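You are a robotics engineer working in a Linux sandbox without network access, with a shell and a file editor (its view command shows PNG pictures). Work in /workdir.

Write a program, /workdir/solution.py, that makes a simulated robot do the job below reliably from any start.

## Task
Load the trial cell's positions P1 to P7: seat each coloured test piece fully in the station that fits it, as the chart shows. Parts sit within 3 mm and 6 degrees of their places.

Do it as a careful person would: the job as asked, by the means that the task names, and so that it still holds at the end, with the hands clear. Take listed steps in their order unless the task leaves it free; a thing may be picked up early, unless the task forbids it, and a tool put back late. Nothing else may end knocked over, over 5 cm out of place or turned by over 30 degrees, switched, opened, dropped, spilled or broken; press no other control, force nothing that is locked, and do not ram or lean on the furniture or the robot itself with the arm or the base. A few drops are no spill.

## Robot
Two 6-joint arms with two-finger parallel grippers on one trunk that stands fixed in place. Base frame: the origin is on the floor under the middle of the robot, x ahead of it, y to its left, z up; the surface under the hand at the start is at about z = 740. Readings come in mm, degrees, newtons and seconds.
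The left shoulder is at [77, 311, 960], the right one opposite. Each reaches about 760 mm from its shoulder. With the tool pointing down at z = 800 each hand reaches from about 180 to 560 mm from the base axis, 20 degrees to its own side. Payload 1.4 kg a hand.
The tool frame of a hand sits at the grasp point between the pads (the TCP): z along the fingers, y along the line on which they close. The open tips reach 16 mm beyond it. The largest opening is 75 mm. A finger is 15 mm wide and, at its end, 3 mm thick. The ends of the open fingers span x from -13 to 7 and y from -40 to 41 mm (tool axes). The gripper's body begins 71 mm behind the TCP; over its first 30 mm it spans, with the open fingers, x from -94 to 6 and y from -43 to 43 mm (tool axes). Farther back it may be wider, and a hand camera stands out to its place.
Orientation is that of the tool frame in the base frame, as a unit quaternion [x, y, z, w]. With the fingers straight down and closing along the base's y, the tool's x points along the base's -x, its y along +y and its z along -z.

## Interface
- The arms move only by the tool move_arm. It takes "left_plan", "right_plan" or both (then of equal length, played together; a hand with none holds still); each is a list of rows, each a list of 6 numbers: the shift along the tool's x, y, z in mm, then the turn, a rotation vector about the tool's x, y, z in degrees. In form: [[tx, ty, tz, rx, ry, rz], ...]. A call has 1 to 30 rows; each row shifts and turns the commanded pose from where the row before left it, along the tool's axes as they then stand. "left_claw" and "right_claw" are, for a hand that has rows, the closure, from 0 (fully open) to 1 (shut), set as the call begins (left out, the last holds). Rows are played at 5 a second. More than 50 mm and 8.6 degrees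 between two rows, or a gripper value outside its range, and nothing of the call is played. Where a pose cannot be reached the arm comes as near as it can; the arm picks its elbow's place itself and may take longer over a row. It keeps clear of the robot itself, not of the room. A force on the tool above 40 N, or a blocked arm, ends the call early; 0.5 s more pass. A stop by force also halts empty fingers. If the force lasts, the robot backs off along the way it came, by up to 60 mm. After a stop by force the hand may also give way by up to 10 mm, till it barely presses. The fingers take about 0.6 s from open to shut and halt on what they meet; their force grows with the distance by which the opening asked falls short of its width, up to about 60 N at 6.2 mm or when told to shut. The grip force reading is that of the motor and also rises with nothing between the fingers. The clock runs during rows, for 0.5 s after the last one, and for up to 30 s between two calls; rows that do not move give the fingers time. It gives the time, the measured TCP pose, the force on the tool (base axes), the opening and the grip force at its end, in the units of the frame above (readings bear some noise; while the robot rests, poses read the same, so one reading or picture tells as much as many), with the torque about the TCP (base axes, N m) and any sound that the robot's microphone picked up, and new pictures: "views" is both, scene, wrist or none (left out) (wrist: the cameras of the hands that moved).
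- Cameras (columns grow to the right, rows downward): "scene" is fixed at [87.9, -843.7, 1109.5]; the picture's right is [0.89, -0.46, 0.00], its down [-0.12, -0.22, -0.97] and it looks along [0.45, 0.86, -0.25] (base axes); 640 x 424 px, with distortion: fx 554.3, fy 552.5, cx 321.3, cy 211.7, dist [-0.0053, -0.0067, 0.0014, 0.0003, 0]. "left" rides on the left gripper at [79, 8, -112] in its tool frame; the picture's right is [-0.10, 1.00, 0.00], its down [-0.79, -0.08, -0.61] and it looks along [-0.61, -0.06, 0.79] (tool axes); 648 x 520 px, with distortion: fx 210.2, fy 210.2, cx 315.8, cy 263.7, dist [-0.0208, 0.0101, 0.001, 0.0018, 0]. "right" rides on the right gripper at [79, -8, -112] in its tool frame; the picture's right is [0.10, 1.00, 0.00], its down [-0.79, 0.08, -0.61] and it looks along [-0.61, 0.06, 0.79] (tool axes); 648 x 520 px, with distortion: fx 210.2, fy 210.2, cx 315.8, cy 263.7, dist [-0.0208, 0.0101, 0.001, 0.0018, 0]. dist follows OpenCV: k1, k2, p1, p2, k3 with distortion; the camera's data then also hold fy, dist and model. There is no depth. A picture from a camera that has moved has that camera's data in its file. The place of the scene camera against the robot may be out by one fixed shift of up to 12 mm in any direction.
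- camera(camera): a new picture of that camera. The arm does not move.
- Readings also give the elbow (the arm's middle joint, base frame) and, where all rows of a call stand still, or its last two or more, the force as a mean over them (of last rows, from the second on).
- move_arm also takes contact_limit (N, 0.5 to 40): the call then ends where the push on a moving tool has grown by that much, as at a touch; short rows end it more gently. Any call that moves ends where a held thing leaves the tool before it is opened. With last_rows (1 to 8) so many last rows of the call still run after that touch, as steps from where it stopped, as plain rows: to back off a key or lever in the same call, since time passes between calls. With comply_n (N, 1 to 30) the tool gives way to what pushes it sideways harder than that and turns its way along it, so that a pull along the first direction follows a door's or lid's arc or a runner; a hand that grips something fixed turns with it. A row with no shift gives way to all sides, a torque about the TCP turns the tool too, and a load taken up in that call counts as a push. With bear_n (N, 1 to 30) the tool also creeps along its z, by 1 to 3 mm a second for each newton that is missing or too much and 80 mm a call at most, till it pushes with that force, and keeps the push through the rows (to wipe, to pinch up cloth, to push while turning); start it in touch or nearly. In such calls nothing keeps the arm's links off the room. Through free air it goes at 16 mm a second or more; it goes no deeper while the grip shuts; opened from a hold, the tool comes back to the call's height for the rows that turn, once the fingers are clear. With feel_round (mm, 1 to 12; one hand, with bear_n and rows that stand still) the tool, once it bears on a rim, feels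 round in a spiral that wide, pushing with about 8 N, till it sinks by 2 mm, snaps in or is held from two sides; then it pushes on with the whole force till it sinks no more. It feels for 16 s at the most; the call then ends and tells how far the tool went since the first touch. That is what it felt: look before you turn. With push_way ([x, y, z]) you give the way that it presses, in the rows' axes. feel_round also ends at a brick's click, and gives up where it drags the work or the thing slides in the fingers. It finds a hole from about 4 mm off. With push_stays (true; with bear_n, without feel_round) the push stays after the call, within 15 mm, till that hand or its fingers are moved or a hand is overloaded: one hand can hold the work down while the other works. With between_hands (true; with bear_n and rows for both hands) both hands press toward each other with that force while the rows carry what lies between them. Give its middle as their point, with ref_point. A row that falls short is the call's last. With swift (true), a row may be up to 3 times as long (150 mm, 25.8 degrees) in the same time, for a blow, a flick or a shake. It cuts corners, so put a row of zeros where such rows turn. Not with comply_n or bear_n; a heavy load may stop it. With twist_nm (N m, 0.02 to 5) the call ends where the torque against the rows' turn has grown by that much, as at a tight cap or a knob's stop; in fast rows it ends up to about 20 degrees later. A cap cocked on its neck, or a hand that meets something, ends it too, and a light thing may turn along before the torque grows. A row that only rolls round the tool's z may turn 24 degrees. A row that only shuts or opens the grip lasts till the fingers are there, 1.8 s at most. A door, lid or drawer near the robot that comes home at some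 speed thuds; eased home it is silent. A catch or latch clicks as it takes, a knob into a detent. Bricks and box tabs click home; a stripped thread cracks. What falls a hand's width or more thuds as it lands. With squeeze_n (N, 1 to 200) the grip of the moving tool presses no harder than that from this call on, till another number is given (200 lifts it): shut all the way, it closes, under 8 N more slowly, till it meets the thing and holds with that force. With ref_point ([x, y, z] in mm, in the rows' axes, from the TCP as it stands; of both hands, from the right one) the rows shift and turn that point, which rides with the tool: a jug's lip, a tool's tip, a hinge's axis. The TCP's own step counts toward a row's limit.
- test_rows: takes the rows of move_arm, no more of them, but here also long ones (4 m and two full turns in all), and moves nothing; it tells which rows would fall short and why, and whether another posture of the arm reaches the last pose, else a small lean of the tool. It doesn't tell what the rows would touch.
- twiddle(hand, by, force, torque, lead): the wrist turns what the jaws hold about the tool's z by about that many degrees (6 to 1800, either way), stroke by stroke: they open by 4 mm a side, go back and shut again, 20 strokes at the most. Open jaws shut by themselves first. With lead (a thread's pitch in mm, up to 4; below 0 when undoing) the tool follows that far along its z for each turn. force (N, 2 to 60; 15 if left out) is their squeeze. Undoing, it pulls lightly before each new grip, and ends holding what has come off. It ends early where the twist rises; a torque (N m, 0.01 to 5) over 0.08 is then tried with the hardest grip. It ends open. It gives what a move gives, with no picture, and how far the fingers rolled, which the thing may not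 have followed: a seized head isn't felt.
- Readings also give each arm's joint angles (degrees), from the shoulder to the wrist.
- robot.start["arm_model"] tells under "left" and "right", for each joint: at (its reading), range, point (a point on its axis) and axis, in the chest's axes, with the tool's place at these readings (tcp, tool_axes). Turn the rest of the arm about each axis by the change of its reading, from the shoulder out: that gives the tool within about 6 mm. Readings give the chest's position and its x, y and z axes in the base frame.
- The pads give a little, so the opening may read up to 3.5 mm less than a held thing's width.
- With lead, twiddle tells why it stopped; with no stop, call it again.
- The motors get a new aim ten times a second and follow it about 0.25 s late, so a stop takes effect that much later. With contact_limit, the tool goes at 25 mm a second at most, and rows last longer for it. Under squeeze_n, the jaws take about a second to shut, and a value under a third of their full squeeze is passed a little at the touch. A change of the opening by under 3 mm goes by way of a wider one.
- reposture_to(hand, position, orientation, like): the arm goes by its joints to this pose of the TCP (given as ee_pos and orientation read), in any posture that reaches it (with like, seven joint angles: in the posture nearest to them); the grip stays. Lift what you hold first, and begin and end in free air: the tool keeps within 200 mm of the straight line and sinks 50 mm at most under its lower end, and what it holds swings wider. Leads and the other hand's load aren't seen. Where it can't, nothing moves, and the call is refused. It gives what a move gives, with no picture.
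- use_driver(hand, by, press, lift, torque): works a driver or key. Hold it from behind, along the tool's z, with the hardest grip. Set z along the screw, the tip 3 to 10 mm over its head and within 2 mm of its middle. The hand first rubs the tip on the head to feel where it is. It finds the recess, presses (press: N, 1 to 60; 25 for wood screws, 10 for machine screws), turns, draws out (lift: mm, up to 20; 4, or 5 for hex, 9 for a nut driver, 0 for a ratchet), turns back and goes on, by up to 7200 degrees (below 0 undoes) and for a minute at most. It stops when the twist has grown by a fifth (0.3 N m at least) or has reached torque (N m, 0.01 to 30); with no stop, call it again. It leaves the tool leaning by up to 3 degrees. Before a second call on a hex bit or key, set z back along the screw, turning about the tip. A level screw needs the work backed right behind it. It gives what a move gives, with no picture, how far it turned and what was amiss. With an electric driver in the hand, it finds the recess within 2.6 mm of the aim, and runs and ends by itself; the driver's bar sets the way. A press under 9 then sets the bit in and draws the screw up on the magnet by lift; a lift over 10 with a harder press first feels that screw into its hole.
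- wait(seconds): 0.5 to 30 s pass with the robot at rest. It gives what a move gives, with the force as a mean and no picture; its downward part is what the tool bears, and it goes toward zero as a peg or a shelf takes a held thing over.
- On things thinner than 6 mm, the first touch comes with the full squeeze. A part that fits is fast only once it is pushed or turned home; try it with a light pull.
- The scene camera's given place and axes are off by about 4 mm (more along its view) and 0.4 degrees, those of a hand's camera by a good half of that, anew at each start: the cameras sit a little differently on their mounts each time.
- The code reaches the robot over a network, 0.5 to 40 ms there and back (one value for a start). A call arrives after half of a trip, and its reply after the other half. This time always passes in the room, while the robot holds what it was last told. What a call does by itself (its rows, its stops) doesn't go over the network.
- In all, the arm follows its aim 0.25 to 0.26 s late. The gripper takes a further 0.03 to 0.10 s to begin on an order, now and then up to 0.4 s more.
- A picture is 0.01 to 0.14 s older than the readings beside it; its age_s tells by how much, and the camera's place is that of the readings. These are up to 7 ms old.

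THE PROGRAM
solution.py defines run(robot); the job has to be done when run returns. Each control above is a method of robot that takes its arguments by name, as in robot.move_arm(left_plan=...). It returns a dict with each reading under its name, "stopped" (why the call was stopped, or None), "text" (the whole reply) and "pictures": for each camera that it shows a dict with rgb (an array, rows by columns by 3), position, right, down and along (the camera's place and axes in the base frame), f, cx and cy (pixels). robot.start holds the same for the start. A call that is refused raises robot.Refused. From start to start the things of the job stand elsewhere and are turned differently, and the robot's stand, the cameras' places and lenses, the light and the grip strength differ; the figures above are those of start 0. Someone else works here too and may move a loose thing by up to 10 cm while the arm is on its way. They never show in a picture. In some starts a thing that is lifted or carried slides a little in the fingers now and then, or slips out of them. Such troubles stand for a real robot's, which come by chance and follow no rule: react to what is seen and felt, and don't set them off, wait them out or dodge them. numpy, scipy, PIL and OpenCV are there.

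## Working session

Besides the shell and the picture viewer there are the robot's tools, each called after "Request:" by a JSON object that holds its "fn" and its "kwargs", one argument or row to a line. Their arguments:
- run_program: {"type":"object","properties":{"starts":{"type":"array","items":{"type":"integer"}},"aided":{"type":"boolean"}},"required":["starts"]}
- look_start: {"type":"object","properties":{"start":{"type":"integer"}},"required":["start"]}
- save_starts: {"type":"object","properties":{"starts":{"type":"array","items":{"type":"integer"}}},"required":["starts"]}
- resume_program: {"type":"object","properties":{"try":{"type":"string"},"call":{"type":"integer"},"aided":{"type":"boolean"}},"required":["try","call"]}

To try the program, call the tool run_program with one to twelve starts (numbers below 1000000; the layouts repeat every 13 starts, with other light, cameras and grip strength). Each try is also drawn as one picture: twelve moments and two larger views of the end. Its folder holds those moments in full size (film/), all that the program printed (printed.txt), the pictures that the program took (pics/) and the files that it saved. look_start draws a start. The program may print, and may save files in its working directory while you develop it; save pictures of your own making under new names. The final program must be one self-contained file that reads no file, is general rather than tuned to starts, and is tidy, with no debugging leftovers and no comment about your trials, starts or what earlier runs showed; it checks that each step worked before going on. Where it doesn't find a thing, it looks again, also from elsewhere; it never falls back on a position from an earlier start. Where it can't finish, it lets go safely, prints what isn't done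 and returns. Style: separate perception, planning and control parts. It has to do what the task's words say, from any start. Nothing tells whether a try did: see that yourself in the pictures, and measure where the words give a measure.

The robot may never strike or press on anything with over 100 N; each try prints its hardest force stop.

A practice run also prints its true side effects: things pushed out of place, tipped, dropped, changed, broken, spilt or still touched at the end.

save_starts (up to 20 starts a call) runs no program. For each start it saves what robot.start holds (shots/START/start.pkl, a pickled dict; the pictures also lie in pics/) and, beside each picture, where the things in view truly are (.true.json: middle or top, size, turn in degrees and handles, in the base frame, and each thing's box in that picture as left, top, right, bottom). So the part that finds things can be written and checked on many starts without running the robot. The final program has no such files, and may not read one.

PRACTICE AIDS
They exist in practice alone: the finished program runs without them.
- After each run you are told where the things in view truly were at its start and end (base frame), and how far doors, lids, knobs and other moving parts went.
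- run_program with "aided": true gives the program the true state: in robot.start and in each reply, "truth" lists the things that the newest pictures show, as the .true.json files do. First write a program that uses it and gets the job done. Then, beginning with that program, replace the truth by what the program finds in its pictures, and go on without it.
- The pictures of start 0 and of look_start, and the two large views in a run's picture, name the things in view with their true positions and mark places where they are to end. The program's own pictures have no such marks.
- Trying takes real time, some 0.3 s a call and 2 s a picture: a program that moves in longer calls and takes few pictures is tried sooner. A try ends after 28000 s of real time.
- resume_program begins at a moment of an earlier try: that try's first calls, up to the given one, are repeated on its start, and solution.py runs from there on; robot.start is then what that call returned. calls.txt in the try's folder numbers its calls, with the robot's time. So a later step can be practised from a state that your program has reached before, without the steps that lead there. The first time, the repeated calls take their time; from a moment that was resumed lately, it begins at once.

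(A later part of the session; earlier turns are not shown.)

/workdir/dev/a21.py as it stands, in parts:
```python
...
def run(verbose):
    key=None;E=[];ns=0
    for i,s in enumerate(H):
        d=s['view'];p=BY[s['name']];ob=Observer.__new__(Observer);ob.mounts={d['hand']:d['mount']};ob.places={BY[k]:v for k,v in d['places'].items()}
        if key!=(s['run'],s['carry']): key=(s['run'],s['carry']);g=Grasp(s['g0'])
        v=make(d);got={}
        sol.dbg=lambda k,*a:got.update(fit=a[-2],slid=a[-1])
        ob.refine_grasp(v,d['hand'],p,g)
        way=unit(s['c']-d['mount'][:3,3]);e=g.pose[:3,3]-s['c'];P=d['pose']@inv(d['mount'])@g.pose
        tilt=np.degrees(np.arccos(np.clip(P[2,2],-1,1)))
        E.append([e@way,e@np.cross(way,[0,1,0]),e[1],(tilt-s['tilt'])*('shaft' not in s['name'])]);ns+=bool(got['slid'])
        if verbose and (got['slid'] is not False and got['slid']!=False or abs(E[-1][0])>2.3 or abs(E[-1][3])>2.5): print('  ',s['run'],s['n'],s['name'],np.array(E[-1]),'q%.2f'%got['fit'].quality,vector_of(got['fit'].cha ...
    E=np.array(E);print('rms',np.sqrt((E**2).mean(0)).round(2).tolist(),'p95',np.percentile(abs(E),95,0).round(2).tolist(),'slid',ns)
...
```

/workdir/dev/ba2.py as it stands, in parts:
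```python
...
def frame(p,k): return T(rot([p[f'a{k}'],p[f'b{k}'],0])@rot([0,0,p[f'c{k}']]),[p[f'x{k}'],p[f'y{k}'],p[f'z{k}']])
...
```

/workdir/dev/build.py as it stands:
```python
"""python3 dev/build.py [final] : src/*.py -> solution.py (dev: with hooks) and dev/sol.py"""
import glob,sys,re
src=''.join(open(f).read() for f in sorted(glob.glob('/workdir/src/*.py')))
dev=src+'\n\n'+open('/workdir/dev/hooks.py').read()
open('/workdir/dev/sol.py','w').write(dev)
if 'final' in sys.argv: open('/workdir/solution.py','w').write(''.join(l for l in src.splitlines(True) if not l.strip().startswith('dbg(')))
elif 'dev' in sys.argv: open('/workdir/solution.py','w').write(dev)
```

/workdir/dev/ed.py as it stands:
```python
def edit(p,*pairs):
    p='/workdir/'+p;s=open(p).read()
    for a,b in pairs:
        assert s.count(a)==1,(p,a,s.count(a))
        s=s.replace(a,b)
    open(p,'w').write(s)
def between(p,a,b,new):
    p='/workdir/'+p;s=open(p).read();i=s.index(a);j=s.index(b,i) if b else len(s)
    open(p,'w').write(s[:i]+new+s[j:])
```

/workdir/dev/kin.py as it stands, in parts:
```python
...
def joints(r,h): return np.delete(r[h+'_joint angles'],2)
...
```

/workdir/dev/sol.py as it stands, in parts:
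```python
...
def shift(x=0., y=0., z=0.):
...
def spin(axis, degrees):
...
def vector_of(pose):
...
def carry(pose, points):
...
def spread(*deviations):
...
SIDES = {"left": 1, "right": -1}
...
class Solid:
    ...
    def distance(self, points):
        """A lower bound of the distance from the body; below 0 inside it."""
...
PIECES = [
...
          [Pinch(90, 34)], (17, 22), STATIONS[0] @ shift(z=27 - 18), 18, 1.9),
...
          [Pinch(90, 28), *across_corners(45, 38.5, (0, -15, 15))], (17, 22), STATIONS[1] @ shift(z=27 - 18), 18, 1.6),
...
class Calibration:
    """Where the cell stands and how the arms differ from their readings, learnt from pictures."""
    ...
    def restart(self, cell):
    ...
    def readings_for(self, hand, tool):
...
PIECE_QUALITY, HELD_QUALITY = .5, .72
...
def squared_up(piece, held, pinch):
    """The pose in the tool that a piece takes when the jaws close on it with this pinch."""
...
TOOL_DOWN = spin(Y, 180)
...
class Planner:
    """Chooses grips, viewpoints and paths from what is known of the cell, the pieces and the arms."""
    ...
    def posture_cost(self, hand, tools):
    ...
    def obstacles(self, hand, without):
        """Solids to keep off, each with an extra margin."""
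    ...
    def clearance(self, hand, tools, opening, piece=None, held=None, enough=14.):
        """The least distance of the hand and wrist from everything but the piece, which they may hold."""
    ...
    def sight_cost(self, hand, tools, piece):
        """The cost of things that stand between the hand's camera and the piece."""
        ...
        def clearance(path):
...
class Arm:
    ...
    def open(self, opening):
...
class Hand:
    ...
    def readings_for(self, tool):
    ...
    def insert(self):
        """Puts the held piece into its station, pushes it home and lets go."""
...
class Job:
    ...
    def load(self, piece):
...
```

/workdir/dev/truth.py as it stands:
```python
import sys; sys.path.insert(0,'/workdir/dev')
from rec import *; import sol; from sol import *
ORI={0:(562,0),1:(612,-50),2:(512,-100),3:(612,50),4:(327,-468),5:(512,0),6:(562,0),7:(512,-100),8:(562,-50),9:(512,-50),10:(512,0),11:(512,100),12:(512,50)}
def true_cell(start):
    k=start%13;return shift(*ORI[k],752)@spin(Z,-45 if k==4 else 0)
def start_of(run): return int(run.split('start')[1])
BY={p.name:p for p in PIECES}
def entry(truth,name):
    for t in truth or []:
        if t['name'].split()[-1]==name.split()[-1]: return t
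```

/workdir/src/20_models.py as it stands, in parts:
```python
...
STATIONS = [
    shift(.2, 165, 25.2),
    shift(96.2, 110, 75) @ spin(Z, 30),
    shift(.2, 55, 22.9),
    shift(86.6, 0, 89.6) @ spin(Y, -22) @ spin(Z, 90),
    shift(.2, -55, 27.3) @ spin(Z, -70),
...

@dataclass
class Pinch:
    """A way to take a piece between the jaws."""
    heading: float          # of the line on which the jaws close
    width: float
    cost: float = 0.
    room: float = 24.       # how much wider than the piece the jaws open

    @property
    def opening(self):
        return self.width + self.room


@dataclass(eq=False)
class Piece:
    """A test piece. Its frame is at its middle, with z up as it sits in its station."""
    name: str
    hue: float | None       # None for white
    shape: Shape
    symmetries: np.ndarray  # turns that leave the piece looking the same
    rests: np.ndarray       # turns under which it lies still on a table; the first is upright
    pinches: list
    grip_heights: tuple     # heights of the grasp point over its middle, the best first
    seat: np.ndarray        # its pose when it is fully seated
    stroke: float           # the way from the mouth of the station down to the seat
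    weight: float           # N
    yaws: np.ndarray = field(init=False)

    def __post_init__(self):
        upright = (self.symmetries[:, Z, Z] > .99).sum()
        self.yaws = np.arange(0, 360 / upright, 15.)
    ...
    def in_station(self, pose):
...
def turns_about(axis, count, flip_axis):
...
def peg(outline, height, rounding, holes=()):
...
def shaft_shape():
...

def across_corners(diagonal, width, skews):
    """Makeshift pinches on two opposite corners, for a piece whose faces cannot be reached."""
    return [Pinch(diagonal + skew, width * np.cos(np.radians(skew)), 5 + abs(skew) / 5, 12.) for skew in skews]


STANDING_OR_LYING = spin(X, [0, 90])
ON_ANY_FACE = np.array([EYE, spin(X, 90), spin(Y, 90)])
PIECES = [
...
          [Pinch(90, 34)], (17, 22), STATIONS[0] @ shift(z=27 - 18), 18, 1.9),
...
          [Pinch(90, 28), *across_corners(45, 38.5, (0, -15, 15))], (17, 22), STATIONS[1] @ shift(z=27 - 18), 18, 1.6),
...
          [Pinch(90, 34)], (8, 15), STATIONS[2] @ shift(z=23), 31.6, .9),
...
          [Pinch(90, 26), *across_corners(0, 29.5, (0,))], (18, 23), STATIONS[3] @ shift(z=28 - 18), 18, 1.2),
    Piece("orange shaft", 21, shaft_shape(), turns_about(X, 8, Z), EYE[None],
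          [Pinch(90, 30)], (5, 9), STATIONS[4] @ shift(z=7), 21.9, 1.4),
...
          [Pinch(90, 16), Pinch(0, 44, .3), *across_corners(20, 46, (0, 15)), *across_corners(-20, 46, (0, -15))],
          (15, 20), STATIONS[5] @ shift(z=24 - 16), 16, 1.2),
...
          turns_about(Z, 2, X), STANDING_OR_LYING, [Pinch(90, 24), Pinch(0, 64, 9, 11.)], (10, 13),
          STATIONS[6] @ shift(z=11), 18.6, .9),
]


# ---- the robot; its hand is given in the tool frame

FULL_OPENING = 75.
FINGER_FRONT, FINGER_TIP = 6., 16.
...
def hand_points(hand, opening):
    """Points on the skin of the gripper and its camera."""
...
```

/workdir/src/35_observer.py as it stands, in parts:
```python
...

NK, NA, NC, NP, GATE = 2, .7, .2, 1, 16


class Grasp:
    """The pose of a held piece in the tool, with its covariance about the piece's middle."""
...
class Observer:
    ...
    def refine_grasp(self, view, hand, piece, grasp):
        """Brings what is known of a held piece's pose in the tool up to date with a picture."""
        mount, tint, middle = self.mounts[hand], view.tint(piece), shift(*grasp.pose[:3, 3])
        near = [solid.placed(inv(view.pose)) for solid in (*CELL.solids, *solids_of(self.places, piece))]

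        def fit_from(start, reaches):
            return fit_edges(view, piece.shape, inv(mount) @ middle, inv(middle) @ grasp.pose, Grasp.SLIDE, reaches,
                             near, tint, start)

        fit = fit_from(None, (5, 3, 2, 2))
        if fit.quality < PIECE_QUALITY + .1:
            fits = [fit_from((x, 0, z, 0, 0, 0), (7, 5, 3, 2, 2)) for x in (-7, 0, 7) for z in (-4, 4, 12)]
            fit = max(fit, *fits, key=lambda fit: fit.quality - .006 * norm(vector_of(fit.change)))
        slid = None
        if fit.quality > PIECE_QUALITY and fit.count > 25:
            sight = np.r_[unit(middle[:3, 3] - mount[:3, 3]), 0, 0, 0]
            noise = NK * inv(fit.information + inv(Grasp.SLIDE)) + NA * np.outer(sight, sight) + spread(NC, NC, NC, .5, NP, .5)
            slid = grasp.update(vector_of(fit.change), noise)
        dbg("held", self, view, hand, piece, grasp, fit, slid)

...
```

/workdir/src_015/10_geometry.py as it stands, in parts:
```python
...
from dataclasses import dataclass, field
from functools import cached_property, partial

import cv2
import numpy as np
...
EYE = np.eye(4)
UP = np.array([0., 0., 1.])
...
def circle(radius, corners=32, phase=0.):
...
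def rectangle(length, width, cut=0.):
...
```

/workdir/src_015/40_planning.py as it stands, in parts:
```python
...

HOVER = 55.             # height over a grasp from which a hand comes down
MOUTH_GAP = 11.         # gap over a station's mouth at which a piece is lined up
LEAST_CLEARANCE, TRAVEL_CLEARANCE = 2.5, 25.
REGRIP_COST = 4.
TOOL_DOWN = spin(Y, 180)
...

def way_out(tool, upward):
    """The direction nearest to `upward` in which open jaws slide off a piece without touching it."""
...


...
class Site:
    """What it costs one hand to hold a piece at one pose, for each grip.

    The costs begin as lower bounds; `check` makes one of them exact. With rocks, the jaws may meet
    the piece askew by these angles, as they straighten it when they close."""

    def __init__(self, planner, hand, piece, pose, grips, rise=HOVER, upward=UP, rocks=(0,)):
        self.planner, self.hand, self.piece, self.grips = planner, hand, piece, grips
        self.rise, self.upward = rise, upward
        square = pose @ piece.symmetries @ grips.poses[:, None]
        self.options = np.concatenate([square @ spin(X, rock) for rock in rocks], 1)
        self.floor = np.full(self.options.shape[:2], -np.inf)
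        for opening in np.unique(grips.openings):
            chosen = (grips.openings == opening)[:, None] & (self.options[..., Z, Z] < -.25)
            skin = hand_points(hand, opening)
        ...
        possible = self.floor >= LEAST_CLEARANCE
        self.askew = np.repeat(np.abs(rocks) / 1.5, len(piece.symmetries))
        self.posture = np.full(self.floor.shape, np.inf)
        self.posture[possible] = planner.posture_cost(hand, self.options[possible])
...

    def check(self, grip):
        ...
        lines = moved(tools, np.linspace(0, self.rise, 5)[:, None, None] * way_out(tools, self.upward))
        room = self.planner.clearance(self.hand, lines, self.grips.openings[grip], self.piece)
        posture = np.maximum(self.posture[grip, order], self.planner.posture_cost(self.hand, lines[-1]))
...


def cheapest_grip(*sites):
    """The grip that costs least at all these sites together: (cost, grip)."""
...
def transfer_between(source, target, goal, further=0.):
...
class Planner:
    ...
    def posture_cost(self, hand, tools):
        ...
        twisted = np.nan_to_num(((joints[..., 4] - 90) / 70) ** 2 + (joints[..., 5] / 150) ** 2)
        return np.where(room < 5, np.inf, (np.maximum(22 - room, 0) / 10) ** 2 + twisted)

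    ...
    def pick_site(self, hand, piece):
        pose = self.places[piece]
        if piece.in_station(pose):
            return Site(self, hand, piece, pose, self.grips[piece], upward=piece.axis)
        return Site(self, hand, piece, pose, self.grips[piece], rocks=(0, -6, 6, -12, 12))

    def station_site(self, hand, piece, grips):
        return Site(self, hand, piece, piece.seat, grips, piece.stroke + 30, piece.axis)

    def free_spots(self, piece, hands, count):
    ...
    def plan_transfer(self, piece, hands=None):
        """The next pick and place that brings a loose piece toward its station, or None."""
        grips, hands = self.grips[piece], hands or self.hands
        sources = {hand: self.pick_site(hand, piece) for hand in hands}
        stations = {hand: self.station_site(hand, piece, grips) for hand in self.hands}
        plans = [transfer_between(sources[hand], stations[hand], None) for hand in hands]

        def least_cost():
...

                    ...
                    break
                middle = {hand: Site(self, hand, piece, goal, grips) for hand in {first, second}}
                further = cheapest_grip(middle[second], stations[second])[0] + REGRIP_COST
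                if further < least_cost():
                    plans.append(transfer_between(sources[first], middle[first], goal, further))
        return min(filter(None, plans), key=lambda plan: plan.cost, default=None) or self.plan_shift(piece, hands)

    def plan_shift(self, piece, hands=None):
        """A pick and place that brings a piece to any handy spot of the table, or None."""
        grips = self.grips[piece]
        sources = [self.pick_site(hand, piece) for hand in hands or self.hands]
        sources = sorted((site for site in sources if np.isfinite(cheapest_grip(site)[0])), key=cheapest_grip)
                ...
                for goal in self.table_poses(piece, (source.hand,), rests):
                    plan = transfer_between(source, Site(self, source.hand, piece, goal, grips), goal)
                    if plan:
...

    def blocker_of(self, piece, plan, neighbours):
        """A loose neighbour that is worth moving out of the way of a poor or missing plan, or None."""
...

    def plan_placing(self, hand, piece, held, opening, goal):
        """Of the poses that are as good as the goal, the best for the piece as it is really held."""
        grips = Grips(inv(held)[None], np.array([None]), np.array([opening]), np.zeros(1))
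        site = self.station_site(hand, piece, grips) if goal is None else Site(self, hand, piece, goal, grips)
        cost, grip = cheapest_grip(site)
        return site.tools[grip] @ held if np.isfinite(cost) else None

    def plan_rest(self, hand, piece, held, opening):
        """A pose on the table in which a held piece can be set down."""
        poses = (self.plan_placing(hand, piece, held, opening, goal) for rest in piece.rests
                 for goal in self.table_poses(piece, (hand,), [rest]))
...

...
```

```bash
cd /workdir && python3 - <<'E'
import sys; sys.path.insert(0,'dev')
from ed import *
edit('src/35_observer.py',('''        if fit.quality < PIECE_QUALITY + .1:
            fits = [fit_from((x, 0, z, 0, 0, 0), (7, 5, 3, 2, 2)) for x in (-7, 0, 7) for z in (-4, 4, 12)]
            fit = max(fit, *fits, key=lambda fit: fit.quality - .006 * norm(vector_of(fit.change)))
''','''        if fit.quality < HELD_QUALITY:
            fits = [fit_from((x, 0, z, 0, 0, 0), (5, 4, 3, 2, 2)) for x in (-5, 0, 5) for z in (-4, 0, 5, 11)]
            other = max(fits, key=lambda fit: fit.quality - .004 * norm(vector_of(fit.change)))
            fit = other if other.quality > fit.quality + .06 else fit
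'''))
edit('dev/a21.py',("np.arccos(np.clip(P[2,2],-1,1))","np.arccos(np.clip(abs(P[2,2]),-1,1))"),("(tilt-s['tilt'])","(tilt-min(s['tilt'],180-s['tilt']))"))
E
python3 dev/build.py; export OPENBLAS_NUM_THREADS=1; python3 dev/a21.py "NK=4;NP=1" "NK=4;NP=3;NA=1.5"  > /tmp/a & python3 dev/a21.py "V=1;NK=3;NP=2"; wait; cat /tmp/a
```

```text
V=1;NK=3;NP=2
   014_start5 46 green bush [-0.1 -0.3 -0.3 -0.1] q0.48 [ 1.3  0.1 -2.5  0.1 -1.9 -0. ] None true-g0 [-0.4  0.3 -1.6]
   014_start5 58 yellow plug [ 2.4 -0.1  0.1 -0.3] q0.76 [-0.5 -0.   0.4  0.   3.1  0. ] False true-g0 [-0.9 -0.  -3.2]
   014_start7 15 red slug [ 2.6 -0.2 -0.3 -0.6] q0.82 [ 0.5 -0.1 -0.7 -0.2  1.7  0.1] False true-g0 [ 1.4  0.3 -3.3]
   015_start0 27 blue block [ 0.3 -2.2  0.2 -2.6] q0.76 [-1.   0.3  2.  -0.1  0.4  0.2] False true-g0 [-1.5 -0.  -2.2]
   015_start0 29 blue block [ 2.3 -0.2  0.4 -0.6] q0.76 [-1.   0.3  0.3 -0.   0.5  0.1] False true-g0 [ 0.8  0.  -2.7]
   015_start1 26 blue block [ 2.8  0.4  0.3 -1.4] q0.83 [-1.1  0.2  1.1 -0.1  2.1  0.2] False true-g0 [ 1.6 -0.1 -4.2]
   015_start1 39 green bush [ 0.   0.1  0.1 -2.6] q0.77 [-0.3  0.   0.5  0.  -1.2 -0. ] False true-g0 [ 0.2 -0.1 -0.2]
   015_start1 66 yellow plug [-0.6 -0.4  0.3  1.4] q0.76 [ 3.3 -0.1  0.9 -0.2 -3.2 -0.1] True true-g0 [ 3.  -0.3  0.5]
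   015_start1 67 yellow plug [-2.6 -0.3 -0.3 -1.9] q0.92 [ 0.1  0.  -0.  -0.3 -0.7 -0.1] False true-g0 [2.2 0.3 2.2]
   015_start2 15 red slug [ 3.2 -0.   0.3  0.3] q0.81 [-0.1 -0.1 -0.5 -0.1  2.2  0. ] False true-g0 [ 1.4 -0.4 -3.2]
   015_start2 59 yellow plug [-0.  -0.   0.2  0.6] q0.72 [ 1.8  0.2  4.3 -0.1  4.  -0.2] True true-g0 [1.4 0.  7.1]
   015_start2 66 yellow plug [ 2.6  0.4  0.5 -1.3] q0.78 [-0.2 -0.1  0.3  0.1  0.2 -0.3] False true-g0 [ 2.2 -0.3  6.4]
   015_start2 68 yellow plug [ 2.3  0.4  0.4 -1.5] q0.82 [-0.3 -0.2  0.3  0.1  0.1 -0.2] False true-g0 [ 2.1 -0.2  6.7]
   015_start2 100 purple key [-0.8 -0.3  0.4  0.5] q0.88 [ 2.5 -0.1  2.6 -0.2 -4.2  0.1] True true-g0 [ 1.7 -0.2  3.3]
   015_start3 120 white link [-0.1  0.1 -0.  -0.1] q0.81 [ 1.4  0.1  2.5 -0.2 -0.6  0.1] True true-g0 [1.5 0.  2.9]
   015_start4 12 red slug [ 2.5  0.2 -0.9  0.6] q0.80 [ 0.3 -0.2 -4.4  0.1 -0.8 -0. ] False true-g0 [ 0.7  0.8 -4.5]
   015_start4 46 yellow plug [ 2.   0.3 -0.  -1.3] q0.62 [ 2.  -0.1  1.3 -0.1  2.9 -0.1] True true-g0 [ 4.3  0.  -0. ]
   015_start6 33 green bush [ 2.4  1.5 -0.7  0.7] q0.74 [ 1.  -0.  -0.7  0.1  1.  -0.1] False true-g0 [ 3.2  0.7 -1.5]
   015_start6 53 yellow plug [ 1.3  0.3  0.4 -0.6] q0.49 [ 1.  -0.1 -0.8  0.   2.6 -0.1] None true-g0 [ 0.7 -0.3 -0.9]
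   015_start6 59 orange shaft [ 2.5 -0.1  0.9  0. ] q0.76 [ 0.7  0.  -0.7  0.  -0.8  0.1] False true-g0 [ 1.6 -0.9 -2.4]
   015_start6 79 white link [ 0.4 -0.2  0.1  0.1] q0.82 [ 0.8  0.1  3.8 -0.2 -1.2  0.1] True true-g0 [ 0.5 -0.1  2.8]
rms [0.99, 0.57, 0.47, 0.64] p95 [2.09, 0.93, 0.89, 1.34] slid 6
NK=4;NP=1
rms [0.98, 0.57, 0.46, 0.74] p95 [1.97, 0.92, 0.88, 1.55] slid 6
NK=4;NP=3;NA=1.5
rms [1.05, 0.57, 0.46, 0.6] p95 [2.11, 0.95, 0.89, 1.3] slid 6
```

```bash
cd /workdir && python3 - <<'E'
import sys; sys.path.insert(0,'dev')
from ed import *
edit('src/35_observer.py',('NK, NA, NC, NP, GATE = 2, .7, .2, 1, 16\n\n\n',''),('> GATE','> 16'),
('''            noise = NK * inv(fit.information + inv(Grasp.SLIDE)) + NA * np.outer(sight, sight) + spread(NC, NC, NC, .5, NP, .5)
''','''            noise = 3 * inv(fit.information + inv(Grasp.SLIDE)) + .7 * np.outer(sight, sight)
            noise += spread(.2, .2, .2, .5, 2, .5)
'''))
E
python3 dev/build.py; cat > dev/pl.py <<'E'
import sys,json,glob; sys.path.insert(0,'/workdir/dev')
from truth import *
def setup(k):
    C=true_cell(k);cal=Calibration();cal.restart(C);cal.values[3:6]=vector_of(C)[3:]
    th={}
    for f in glob.glob(f'/workdir/shots/{k}/pics/*.true.json'):
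        for t in json.load(open(f))['things']: th[t['name'].split()[-1]]=t
    places={}
    for p in PIECES:
        t=th.get(p.name.split()[-1])
        if t: places[p]=inv(C)@shift(*t['centre'])@spin(Z,t['yaw'])
    return Planner(cal,places),places
E
cat > dev/a22.py <<'E'
import sys; sys.path.insert(0,'/workdir/dev')
from pl import *
np.set_printoptions(precision=0,suppress=True,linewidth=200)
P,pl=setup(6)
for p in PIECES[:4]: pl[p]=p.seat
p=PIECES[4]
for hand in SIDES:
  for flip in (0,180):
    print(hand,flip,'leans -45..60')
    for h in (5,9,13,17,21):
        row=[];post=[];sc=[]
        for lean in range(-45,61,15):
            T=p.seat@spin(Z,flip)@shift(z=h)@spin(Y,-lean)@TOOL_DOWN@shift(2,0,0)
            row.append(P.clearance(hand,T[None],54,p)[0]);post.append(P.posture_cost(hand,T[None])[0]);sc.append(P.sight_cost(hand,T[None],p)[0])
        print('  ',h,np.array(row),np.array(post),np.array(sc))
T=p.seat@shift(z=9)@spin(Y,-15)@TOOL_DOWN@shift(2,0,0)
for flip in (0,180):
  T=p.seat@spin(Z,flip)@shift(z=7)@spin(Y,-15)@TOOL_DOWN@shift(2,0,0)
  sk=hand_points('left',54);pts=carry(T,sk)
  for s,m in P.obstacles('left',p):
    d=s.distance(pts)
    if d.min()<12: print(flip,s.middle,s.high-s.low,d.min().round(1),sk[d.argmin()])
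E
OPENBLAS_NUM_THREADS=1 python3 dev/a22.py
```

```text
left 0 leans -45..60
   5 [-5. -5. -3. 12. 12. 12.  2. -4.] [inf inf inf inf inf inf  0.  0.] [-0. -0. -0. -0. -0.  1.  1.  2.]
   9 [-6. -4. -3. 12. 12. 12.  2. -1.] [inf inf inf inf inf inf  0.  0.] [-0. -0. -0. -0. -0.  0.  1.  1.]
   13 [-6. -4.  1. 12. 12. 12.  2. -1.] [inf inf inf inf inf inf  0.  0.] [-0. -0. -0. -0. -0. -0.  1.  1.]
   17 [-6. -5.  5. 12. 12. 12.  2. -1.] [inf inf inf inf inf inf  0.  0.] [-0. -0. -0. -0. -0. -0.  0.  1.]
   21 [-4. -4.  9. 12. 12. 12.  2.  2.] [inf inf inf inf inf inf  0.  0.] [-0. -0. -0. -0. -0. -0. -0.  1.]
left 180 leans -45..60
   5 [-13. -15.  -8.  11.  12.  11.  11.   4.] [inf inf inf inf inf inf inf inf] [-0. -0. -0. -0. -0.  1.  1.  3.]
   9 [-13. -15.  -4.  12.  12.  11.  12.   4.] [inf inf inf inf inf inf inf inf] [-0. -0. -0. -0. -0.  0.  1.  2.]
   13 [-15. -15.  -0.  12.  12.  12.  12.   4.] [inf inf inf inf inf inf inf inf] [-0. -0. -0. -0. -0. -0.  1.  1.]
   17 [-15. -15.   4.  12.  12.  12.  12.   4.] [inf inf inf inf inf inf inf inf] [-0. -0. -0. -0. -0. -0.  0.  1.]
   21 [-15. -13.   8.  12.  11.  12.  12.   8.] [inf inf inf inf inf inf inf inf] [-0. -0. -0. -0. -0. -0. -0.  1.]
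right 0 leans -45..60
   5 [-5. -5. -3. 12. 12. 12. 12.  2.] [inf inf inf inf inf inf inf inf] [-0. -0. -0. -0. -0.  1.  1.  2.]
   9 [-6. -4. -3. 12. 12. 12. 12.  6.] [inf inf inf inf inf inf inf inf] [-0. -0. -0. -0. -0.  0.  1.  1.]
   13 [-6. -4.  1. 12. 12. 12. 12.  9.] [inf inf inf inf inf inf inf inf] [-0. -0. -0. -0. -0. -0.  1.  1.]
   17 [-6. -5.  5. 12. 12. 12. 12.  9.] [inf inf inf inf inf inf inf inf] [-0. -0. -0. -0. -0. -0.  0.  1.]
   21 [-4. -4.  9. 12. 12. 12. 12. 12.] [inf inf inf inf inf inf inf inf] [-0. -0. -0. -0. -0. -0. -0.  1.]
right 180 leans -45..60
   5 [-11. -15.  -8.  11.  12.  11.  11.   9.] [inf inf inf inf inf inf inf inf] [-0. -0. -0. -0. -0.  1.  1.  2.]
   9 [-13. -15.  -4.  12.  12.  11.  11.   9.] [inf inf inf inf inf inf inf inf] [-0. -0. -0. -0. -0.  0.  1.  1.]
   13 [-15. -15.  -0.  12.  12.  12.  11.   9.] [inf inf inf inf inf inf inf inf] [-0. -0. -0. -0. -0. -0.  1.  1.]
   17 [-15. -15.   4.  12.  12.  12.  11.   9.] [inf inf inf inf inf inf inf inf] [-0. -0. -0. -0. -0. -0.  0.  1.]
   21 [-15. -13.   8.  12.  11.  12.  11.   9.] [inf inf inf inf inf inf inf inf] [-0. -0. -0. -0. -0. -0. -0.  1.]
```

```bash
cd /workdir && python3 - <<'E'
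import sys; sys.path.insert(0,'dev')
from ed import *
edit('src/20_models.py',('''    width: float
    cost: float = 0.
    room: float = 24.       # how much wider than the piece the jaws open

    @property
    def opening(self):
        return self.width + self.room
''','''    width: float
    face: tuple             # width and height of the flat on which a pad bears
    cost: float = 0.
    room: float = 24.       # how much wider than the piece the jaws come down

    @property
    def opening(self):
        return self.width + self.room

    @property
    def release(self):
        return self.width + min(self.room, 13)
'''),
('''def across_corners(diagonal, width, skews):''','''def across_corners(diagonal, width, height, skews):'''),
('''    return [Pinch(diagonal + skew, width * np.cos(np.radians(skew)), 5 + abs(skew) / 5, 12.) for skew in skews]''',
'''    return [Pinch(diagonal + skew, width * np.cos(np.radians(skew)), (0, height), 5 + abs(skew) / 5, 12.)
            for skew in skews]'''))
between('src/20_models.py','PIECES = [','\n\n# ---- the robot;','''PIECES = [
    Piece("red slug", 2, peg(circle(17), 54, 2.4), turns_about(Z, 24, X), STANDING_OR_LYING,
          [Pinch(90, 34, (0, 50))], (12, 17, 22), STATIONS[0] @ shift(z=9), 18, 1.9),
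    Piece("blue block", 218, peg(rectangle(28, 28), 54, 2.7), turns_about(Z, 4, X), STANDING_OR_LYING,
          [Pinch(90, 28, (24, 50)), *across_corners(45, 38.5, 50, (0, -15, 15))],
          (12, 17, 22), STATIONS[1] @ shift(z=9), 18, 1.6),
    Piece("green bush", 135, peg(circle(17), 44, 1., [circle(10.5)]), turns_about(Z, 24, X), STANDING_OR_LYING,
          [Pinch(90, 34, (0, 42))], (8, 15), STATIONS[2] @ shift(z=23), 31.6, .9),
    Piece("yellow plug", 45, peg(circle(15, 6), 56, 2.1), turns_about(Z, 6, X), STANDING_OR_LYING,
          [Pinch(90, 26, (13, 52)), *across_corners(0, 29.5, 52, (0,))],
          (13, 18, 23), STATIONS[3] @ shift(z=10), 18, 1.2),
    Piece("orange shaft", 21, shaft_shape(), turns_about(X, 8, Z), EYE[None],
          [Pinch(90, 30, (32, 12))], (7, 10), STATIONS[4] @ shift(z=7), 21.9, 1.4),
    Piece("purple key", 273, peg(rectangle(44, 16), 48, 2.4), turns_about(Z, 2, X), ON_ANY_FACE,
          [Pinch(90, 16, (40, 44)), Pinch(0, 44, (12, 44), .3),
           *across_corners(20, 46, 44, (0, 15)), *across_corners(-20, 46, 44, (0, -15))],
          (15, 20), STATIONS[5] @ shift(z=8), 16, 1.2),
    Piece("white link", None, peg(rectangle(64, 24, 5), 22, 1.5, [circle(6, 16) + [x, 0] for x in (-19, 19)]),
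          turns_about(Z, 2, X), STANDING_OR_LYING, [Pinch(90, 24, (54, 20)), Pinch(0, 64, (14, 20), 9, 11.)],
          (10, 13), STATIONS[6] @ shift(z=11), 18.6, .9),
]
''')
edit('src/20_models.py',('''    grip_heights: tuple     # heights of the grasp point over its middle, the best first''','''    grip_heights: tuple     # heights of the grasp point over its middle'''))
between('src/40_planning.py','@dataclass\nclass Grips','def way_out','''@dataclass
class Grips:
    """Ways to hold a piece: tool poses in the piece's frame, with their pinches and costs."""
    poses: np.ndarray
    pinches: np.ndarray
    costs: np.ndarray


def bite(pinch, tool):
    """How far a pad reaches over the face on which it bears; the tool is given in the pinch's frame."""
    across, along = np.meshgrid(*[np.linspace(-size / 2, size / 2, 17) for size in pinch.face])
    x, _, z = carry(inv(tool), np.c_[across.ravel(), 0 * across.ravel(), along.ravel()]).T
    return np.max((FINGER_TIP - z) * (-8 < x) * (x < 3))


def grips_of(piece):
    grips = []
    for pinch, height, lean, short in product(piece.pinches, piece.grip_heights, range(-65, 71, 5), (0, 4, 8)):
        tool = shift(z=height) @ spin(Y, -lean) @ TOOL_DOWN @ shift(2, 0, -short)
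        depth = bite(pinch, tool)
        if depth > LEAST_BITE:
            cost = pinch.cost + ((lean - 10) / 32) ** 2 + (max(18 - depth, 0) / 5) ** 2 + short / 16
            grips.append((spin(Z, pinch.heading - 90) @ tool, pinch, cost))
    return Grips(*(np.array(column) for column in zip(*grips)))


''')
edit('src/40_planning.py',('REGRIP_COST = 4.','LEAST_BITE = 8.\nREGRIP_COST, ROLL_COST = 4., 5.'),
('''    The costs begin as lower bounds; `check` makes one of them exact. With rocks, the jaws may meet
    the piece askew by these angles, as they straighten it when they close."""

    def __init__(self, planner, hand, piece, pose, grips, rise=HOVER, upward=UP, rocks=(0,)):
        self.planner, self.hand, self.piece, self.grips = planner, hand, piece, grips
        self.rise, self.upward = rise, upward
''','''    The costs begin as lower bounds; `check` makes one of them exact. The jaws may meet a piece on
    the table a little askew, as they straighten it when they close."""

    def __init__(self, planner, hand, piece, pose, grips, taking):
        self.planner, self.hand, self.piece, self.grips = planner, hand, piece, grips
        self.openings = np.array([pinch.opening if taking else pinch.release for pinch in grips.pinches])
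        stationed = piece.in_station(pose)
        self.upward = piece.axis if stationed else UP
        self.rise = piece.stroke + OVER_STATION if stationed else HOVER
        rocks = np.array([0, -6, 6, -12, 12] if taking and not stationed else [0])
'''),
('''        for opening in np.unique(grips.openings):
            chosen = (grips.openings == opening)''','''        for opening in np.unique(self.openings):
            chosen = (self.openings == opening)'''),
('''        self.askew = np.repeat(np.abs(rocks) / 1.5, len(piece.symmetries))
''','''        rolled = np.abs(piece.symmetries[:, Z, Z]) < .9
        self.askew = (np.abs(rocks)[:, None] / 1.5 + ROLL_COST * rolled).ravel()
'''),
('self.grips.openings[grip], self.piece)','self.openings[grip], self.piece)'),
('''        return np.where(room < 5, np.inf, (np.maximum(22 - room, 0) / 10) ** 2 + twisted)''',
'''        stretched = np.nan_to_num(np.maximum(EASY_ELBOW - joints[..., 2], 0) / 6) ** 2
        return np.where((room < 5) | (stretched > 8), np.inf, (np.maximum(22 - room, 0) / 12) ** 2 + twisted + stretched)'''),
('''HOVER = 55.             # height over a grasp from which a hand comes down
''','''HOVER = 55.             # height over a grasp from which a hand comes down
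OVER_STATION = 30.      # gap over a station's mouth to which a piece is carried
EASY_ELBOW = 48.        # a straighter elbow leaves the arm stiff and clumsy along its length
'''),
('''        pose = self.places[piece]
        if piece.in_station(pose):
            return Site(self, hand, piece, pose, self.grips[piece], upward=piece.axis)
        return Site(self, hand, piece, pose, self.grips[piece], rocks=(0, -6, 6, -12, 12))

    def station_site(self, hand, piece, grips):
        return Site(self, hand, piece, piece.seat, grips, piece.stroke + 30, piece.axis)
''','''        return Site(self, hand, piece, self.places[piece], self.grips[piece], taking=True)

    def place_site(self, hand, piece, goal):
        return Site(self, hand, piece, goal, self.grips[piece], taking=False)
'''),
('''        grips, hands = self.grips[piece], hands or self.hands
''','''        hands = hands or self.hands
'''),
('self.station_site(hand, piece, grips) for hand','self.place_site(hand, piece, piece.seat) for hand'),
('''                middle = {hand: Site(self, hand, piece, goal, grips) for hand in {first, second}}
                further = cheapest_grip(middle[second], stations[second])[0] + REGRIP_COST
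                if further < least_cost():
                    plans.append(transfer_between(sources[first], middle[first], goal, further))''',
'''                regrip = Site(self, second, piece, goal, self.grips[piece], taking=True)
                further = cheapest_grip(regrip, stations[second])[0] + REGRIP_COST
                if further < least_cost():
                    plans.append(transfer_between(sources[first], self.place_site(first, piece, goal), goal, further))'''),
('''        grips = self.grips[piece]
        sources = [''','''        sources = ['''),
('Site(self, source.hand, piece, goal, grips), goal)','self.place_site(source.hand, piece, goal), goal)'),
('''    def plan_placing(self, hand, piece, held, opening, goal):''','''    def plan_placing(self, hand, piece, held, pinch, goal):'''),
('''        grips = Grips(inv(held)[None], np.array([None]), np.array([opening]), np.zeros(1))
        site = self.station_site(hand, piece, grips) if goal is None else Site(self, hand, piece, goal, grips)
''','''        site = Site(self, hand, piece, goal, Grips(inv(held)[None], np.array([pinch]), np.zeros(1)), taking=False)
'''),
('def plan_rest(self, hand, piece, held, opening)','def plan_rest(self, hand, piece, held, pinch)'),
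('self.plan_placing(hand, piece, held, opening, goal) for','self.plan_placing(hand, piece, held, pinch, goal) for'),
)
edit('src/10_geometry.py',('from functools import cached_property, partial\n','from functools import cached_property, partial\nfrom itertools import product\n'))
E
python3 dev/build.py; cat > dev/a23.py <<'E'
import sys,time; sys.path.insert(0,'/workdir/dev')
from pl import *
for a in sys.argv[2:]: exec(a,sol.__dict__)
def desc(P,p,plan):
    h=plan.hand;pose=P.places[p];held=inv(plan.tool)@pose;held=squared_up(p,held,plan.pinch)
    goal=p.seat if plan.goal is None else plan.goal
    end=P.plan_placing(h,p,held,plan.pinch,goal)
    if end is None: return 'NOPLACE',goal
    T=end@inv(held);q0=P.calibration.readings_for(h,plan.tool);q1=P.calibration.readings_for(h,T)
    rel=inv(pose)@plan.tool;lean=np.degrees(np.arccos(-rel[2,2]))
    roll=np.degrees(np.arccos(np.clip((inv(goal)@end)[2,2],-1,1)))
    return f"{h[0]} l{lean:.0f} w{plan.pinch.width:.0f} z{held[2,3]:.0f} J3 {q0[2]:.0f}/{q1[2]:.0f} c{plan.cost:.1f}"+(f' roll{roll:.0f}' if roll>5 else ''),end
for k in eval(sys.argv[1]):
    P,pl=setup(k);out=[];t0=time.process_time()
    for p in PIECES:
        if p not in pl: out.append(p.name+' ?');continue
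        s=p.name.split()[-1]
        for _ in range(5):
            plan=P.plan_transfer(p);nb=sorted((o for o in pl if o is not p and not o.in_station(pl[o]) and norm(pl[o][:3,3]-pl[p][:3,3])<200),key=lambda o:norm(pl[o][:3,3]-pl[p][:3,3]))
            b=P.blocker_of(p,plan,nb)
            if b: 
                sh=P.plan_shift(b);s+=f' [move {b.name} '+desc(P,b,sh)[0]+']';pl[b]=sh.goal;continue
            if plan is None: s+=' NONE';break
            d,end=desc(P,p,plan);s+=' '+d
            if plan.goal is None: pl[p]=p.seat;break
            s+=' >';pl[p]=plan.goal
        out.append(s)
    print(k,f'({time.process_time()-t0:.0f}s)',' | '.join(out),flush=True)
E
export OPENBLAS_NUM_THREADS=1; python3 dev/a23.py "range(0,7)" > /tmp/a & python3 dev/a23.py "range(7,13)" > /tmp/b; wait; cat /tmp/a /tmp/b
```

```text
0 (3s) slug l l20 w34 z21 J3 64/65 c0.1 | block r l15 w28 z12 J3 58/98 c7.3 > l l55 w28 z13 J3 130/52 c3.2 | bush r l40 w34 z11 J3 99/58 c0.9 | plug l l30 w26 z20 J3 140/54 c0.4 | shaft l l45 w30 z13 J3 126/58 c5.9 | key l l45 w16 z11 J3 49/122 c9.3 > r l55 w44 z11 J3 130/64 c3.2 | link r l20 w24 z16 J3 118/61 c3.7
1 (3s) slug l l30 w34 z19 J3 89/54 c0.5 | block r l60 w28 z11 J3 49/131 c14.7 > l l60 w38 z11 J3 143/52 c7.6 | bush r l45 w34 z11 J3 147/60 c1.2 | plug l l45 w26 z21 J3 133/45 c2.1 | shaft l l45 w30 z13 J3 133/66 c10.3 roll45 | key l l65 w46 z16 J3 47/144 c25.6 > r l60 w44 z14 J3 117/61 c3.7 | link r l30 w24 z15 J3 76/56 c4.3
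2 (7s) slug l l15 w34 z21 J3 106/59 c0.0 | block r l45 w28 z16 J3 156/57 c1.3 | bush r l20 w34 z14 J3 127/65 c0.1 | plug l l35 w26 z19 J3 119/53 c0.7 | shaft l l45 w30 z13 J3 103/49 c6.2 | key l l35 w16 z16 J3 75/116 c8.4 > r l30 w44 z17 J3 93/56 c3.0 | link r l30 w64 z15 J3 62/98 c12.8
3 (11s) slug l l25 w34 z20 J3 97/55 c0.2 | block r l20 w28 z11 J3 63/89 c10.3 > l l65 w28 z17 J3 136/49 c6.1 | bush l l45 w34 z11 J3 55/81 c1.2 | plug l l35 w26 z19 J3 103/51 c0.6 | shaft l l50 w30 z12 J3 116/50 c9.1 | key l l10 w16 z15 J3 108/110 c16.9 > r l65 w44 z16 J3 132/45 c12.9 | link r l35 w24 z15 J3 95/58 c3.8
4 (3s) slug r l10 w34 z22 J3 123/99 c0.0 | block r l10 w28 z22 J3 98/74 c0.0 | bush r l15 w34 z14 J3 62/102 c1.1 | plug r l35 w26 z19 J3 59/145 c0.7 | shaft r l40 w30 z8 J3 49/128 c7.4 | key r l15 w44 z19 J3 54/98 c1.1 | link r l20 w24 z12 J3 123/127 c4.0
5 (2s) slug l l35 w34 z18 J3 61/107 c0.6 | block r l60 w28 z16 J3 105/60 c4.0 | bush r l30 w34 z13 J3 131/57 c0.4 | plug l l20 w26 z22 J3 99/54 c0.1 | shaft l l30 w30 z10 J3 97/52 c5.2 | key l l55 w44 z11 J3 119/49 c2.8 | link r l5 w24 z13 J3 63/58 c3.7
6 (2s) slug l l20 w34 z21 J3 76/65 c0.1 | block r l65 w28 z17 J3 41/42 c14.8 | bush r l40 w34 z11 J3 156/58 c1.0 | plug l l30 w26 z20 J3 99/54 c0.5 | shaft l l45 w30 z13 J3 138/58 c5.9 | key l l25 w44 z14 J3 59/108 c7.9 > r l55 w44 z11 J3 130/64 c3.2 | link r l25 w24 z16 J3 76/70 c3.7
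7 (3s) slug l l15 w34 z21 J3 94/59 c0.0 | block r l45 w28 z16 J3 111/57 c1.5 | bush r l40 w34 z11 J3 61/98 c0.9 | plug l l35 w26 z19 J3 104/53 c0.7 | shaft l l45 w30 z13 J3 140/49 c6.4 | key l l35 w44 z16 J3 56/123 c8.7 > r l35 w44 z16 J3 130/67 c1.9 | link r l5 w24 z13 J3 107/69 c3.6
8 (2s) slug l l20 w34 z21 J3 77/56 c0.1 | block r l60 w28 z16 J3 61/52 c3.3 | bush r l35 w34 z12 J3 103/62 c0.6 | plug l l35 w26 z19 J3 133/48 c0.7 | shaft l l50 w30 z12 J3 133/52 c6.5 | key l l15 w16 z14 J3 54/96 c7.2 > r l50 w44 z17 J3 128/67 c3.0 | link r l15 w24 z17 J3 121/56 c3.8
9 (4s) slug l l10 w34 z22 J3 93/58 c0.0 | block r l50 w28 z22 J3 116/56 c2.6 | bush r l25 w34 z14 J3 115/62 c0.2 | plug l l45 w26 z21 J3 73/86 c2.2 | shaft r l6 w30 z11 J3 57/58 c12.6 | key r l60 w44 z14 J3 54/99 c3.2 | link r l35 w24 z15 J3 55/103 c3.9
10 (5s) slug l l10 w34 z22 J3 64/67 c0.1 | block r l60 w28 z16 J3 57/60 c8.4 | bush r l30 w34 z13 J3 106/57 c0.4 | plug l l20 w26 z22 J3 83/54 c0.1 | shaft l l30 w30 z10 J3 63/52 c4.8 | key l l55 w44 z11 J3 157/49 c2.9 | link r l5 w24 z13 J3 94/58 c3.9
11 (2s) slug l l10 w34 z22 J3 85/75 c0.0 | block r l10 w28 z12 J3 65/117 c5.0 > l l35 w28 z18 J3 115/61 c0.9 | bush l l50 w34 z10 J3 53/122 c1.6 | plug l l10 w26 z23 J3 134/58 c0.0 | shaft l l20 w30 z9 J3 127/61 c4.0 | key l l40 w44 z15 J3 126/58 c2.5 | link r l15 w24 z17 J3 75/58 c3.7
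12 (2s) slug l l10 w34 z22 J3 81/73 c0.0 | block r l65 w28 z17 J3 103/48 c5.8 | bush r l40 w34 z11 J3 110/63 c0.9 | plug l l15 w26 z22 J3 123/57 c0.1 | shaft l l25 w30 z10 J3 147/57 c4.2 | key l l45 w44 z14 J3 137/52 c2.9 | link r l10 w24 z14 J3 98/59 c3.8
```

```bash
cd /workdir && ls && wc -l src/*.py
```

```text
dev
pics
runs
shots
solution.py
src
src_015
src_v1
start0
v
   212 src/10_geometry.py
   345 src/20_models.py
   459 src/30_vision.py
   176 src/35_observer.py
   332 src/40_planning.py
   152 src/50_control.py
   246 src/55_hand.py
   193 src/60_job.py
  2115 total
```

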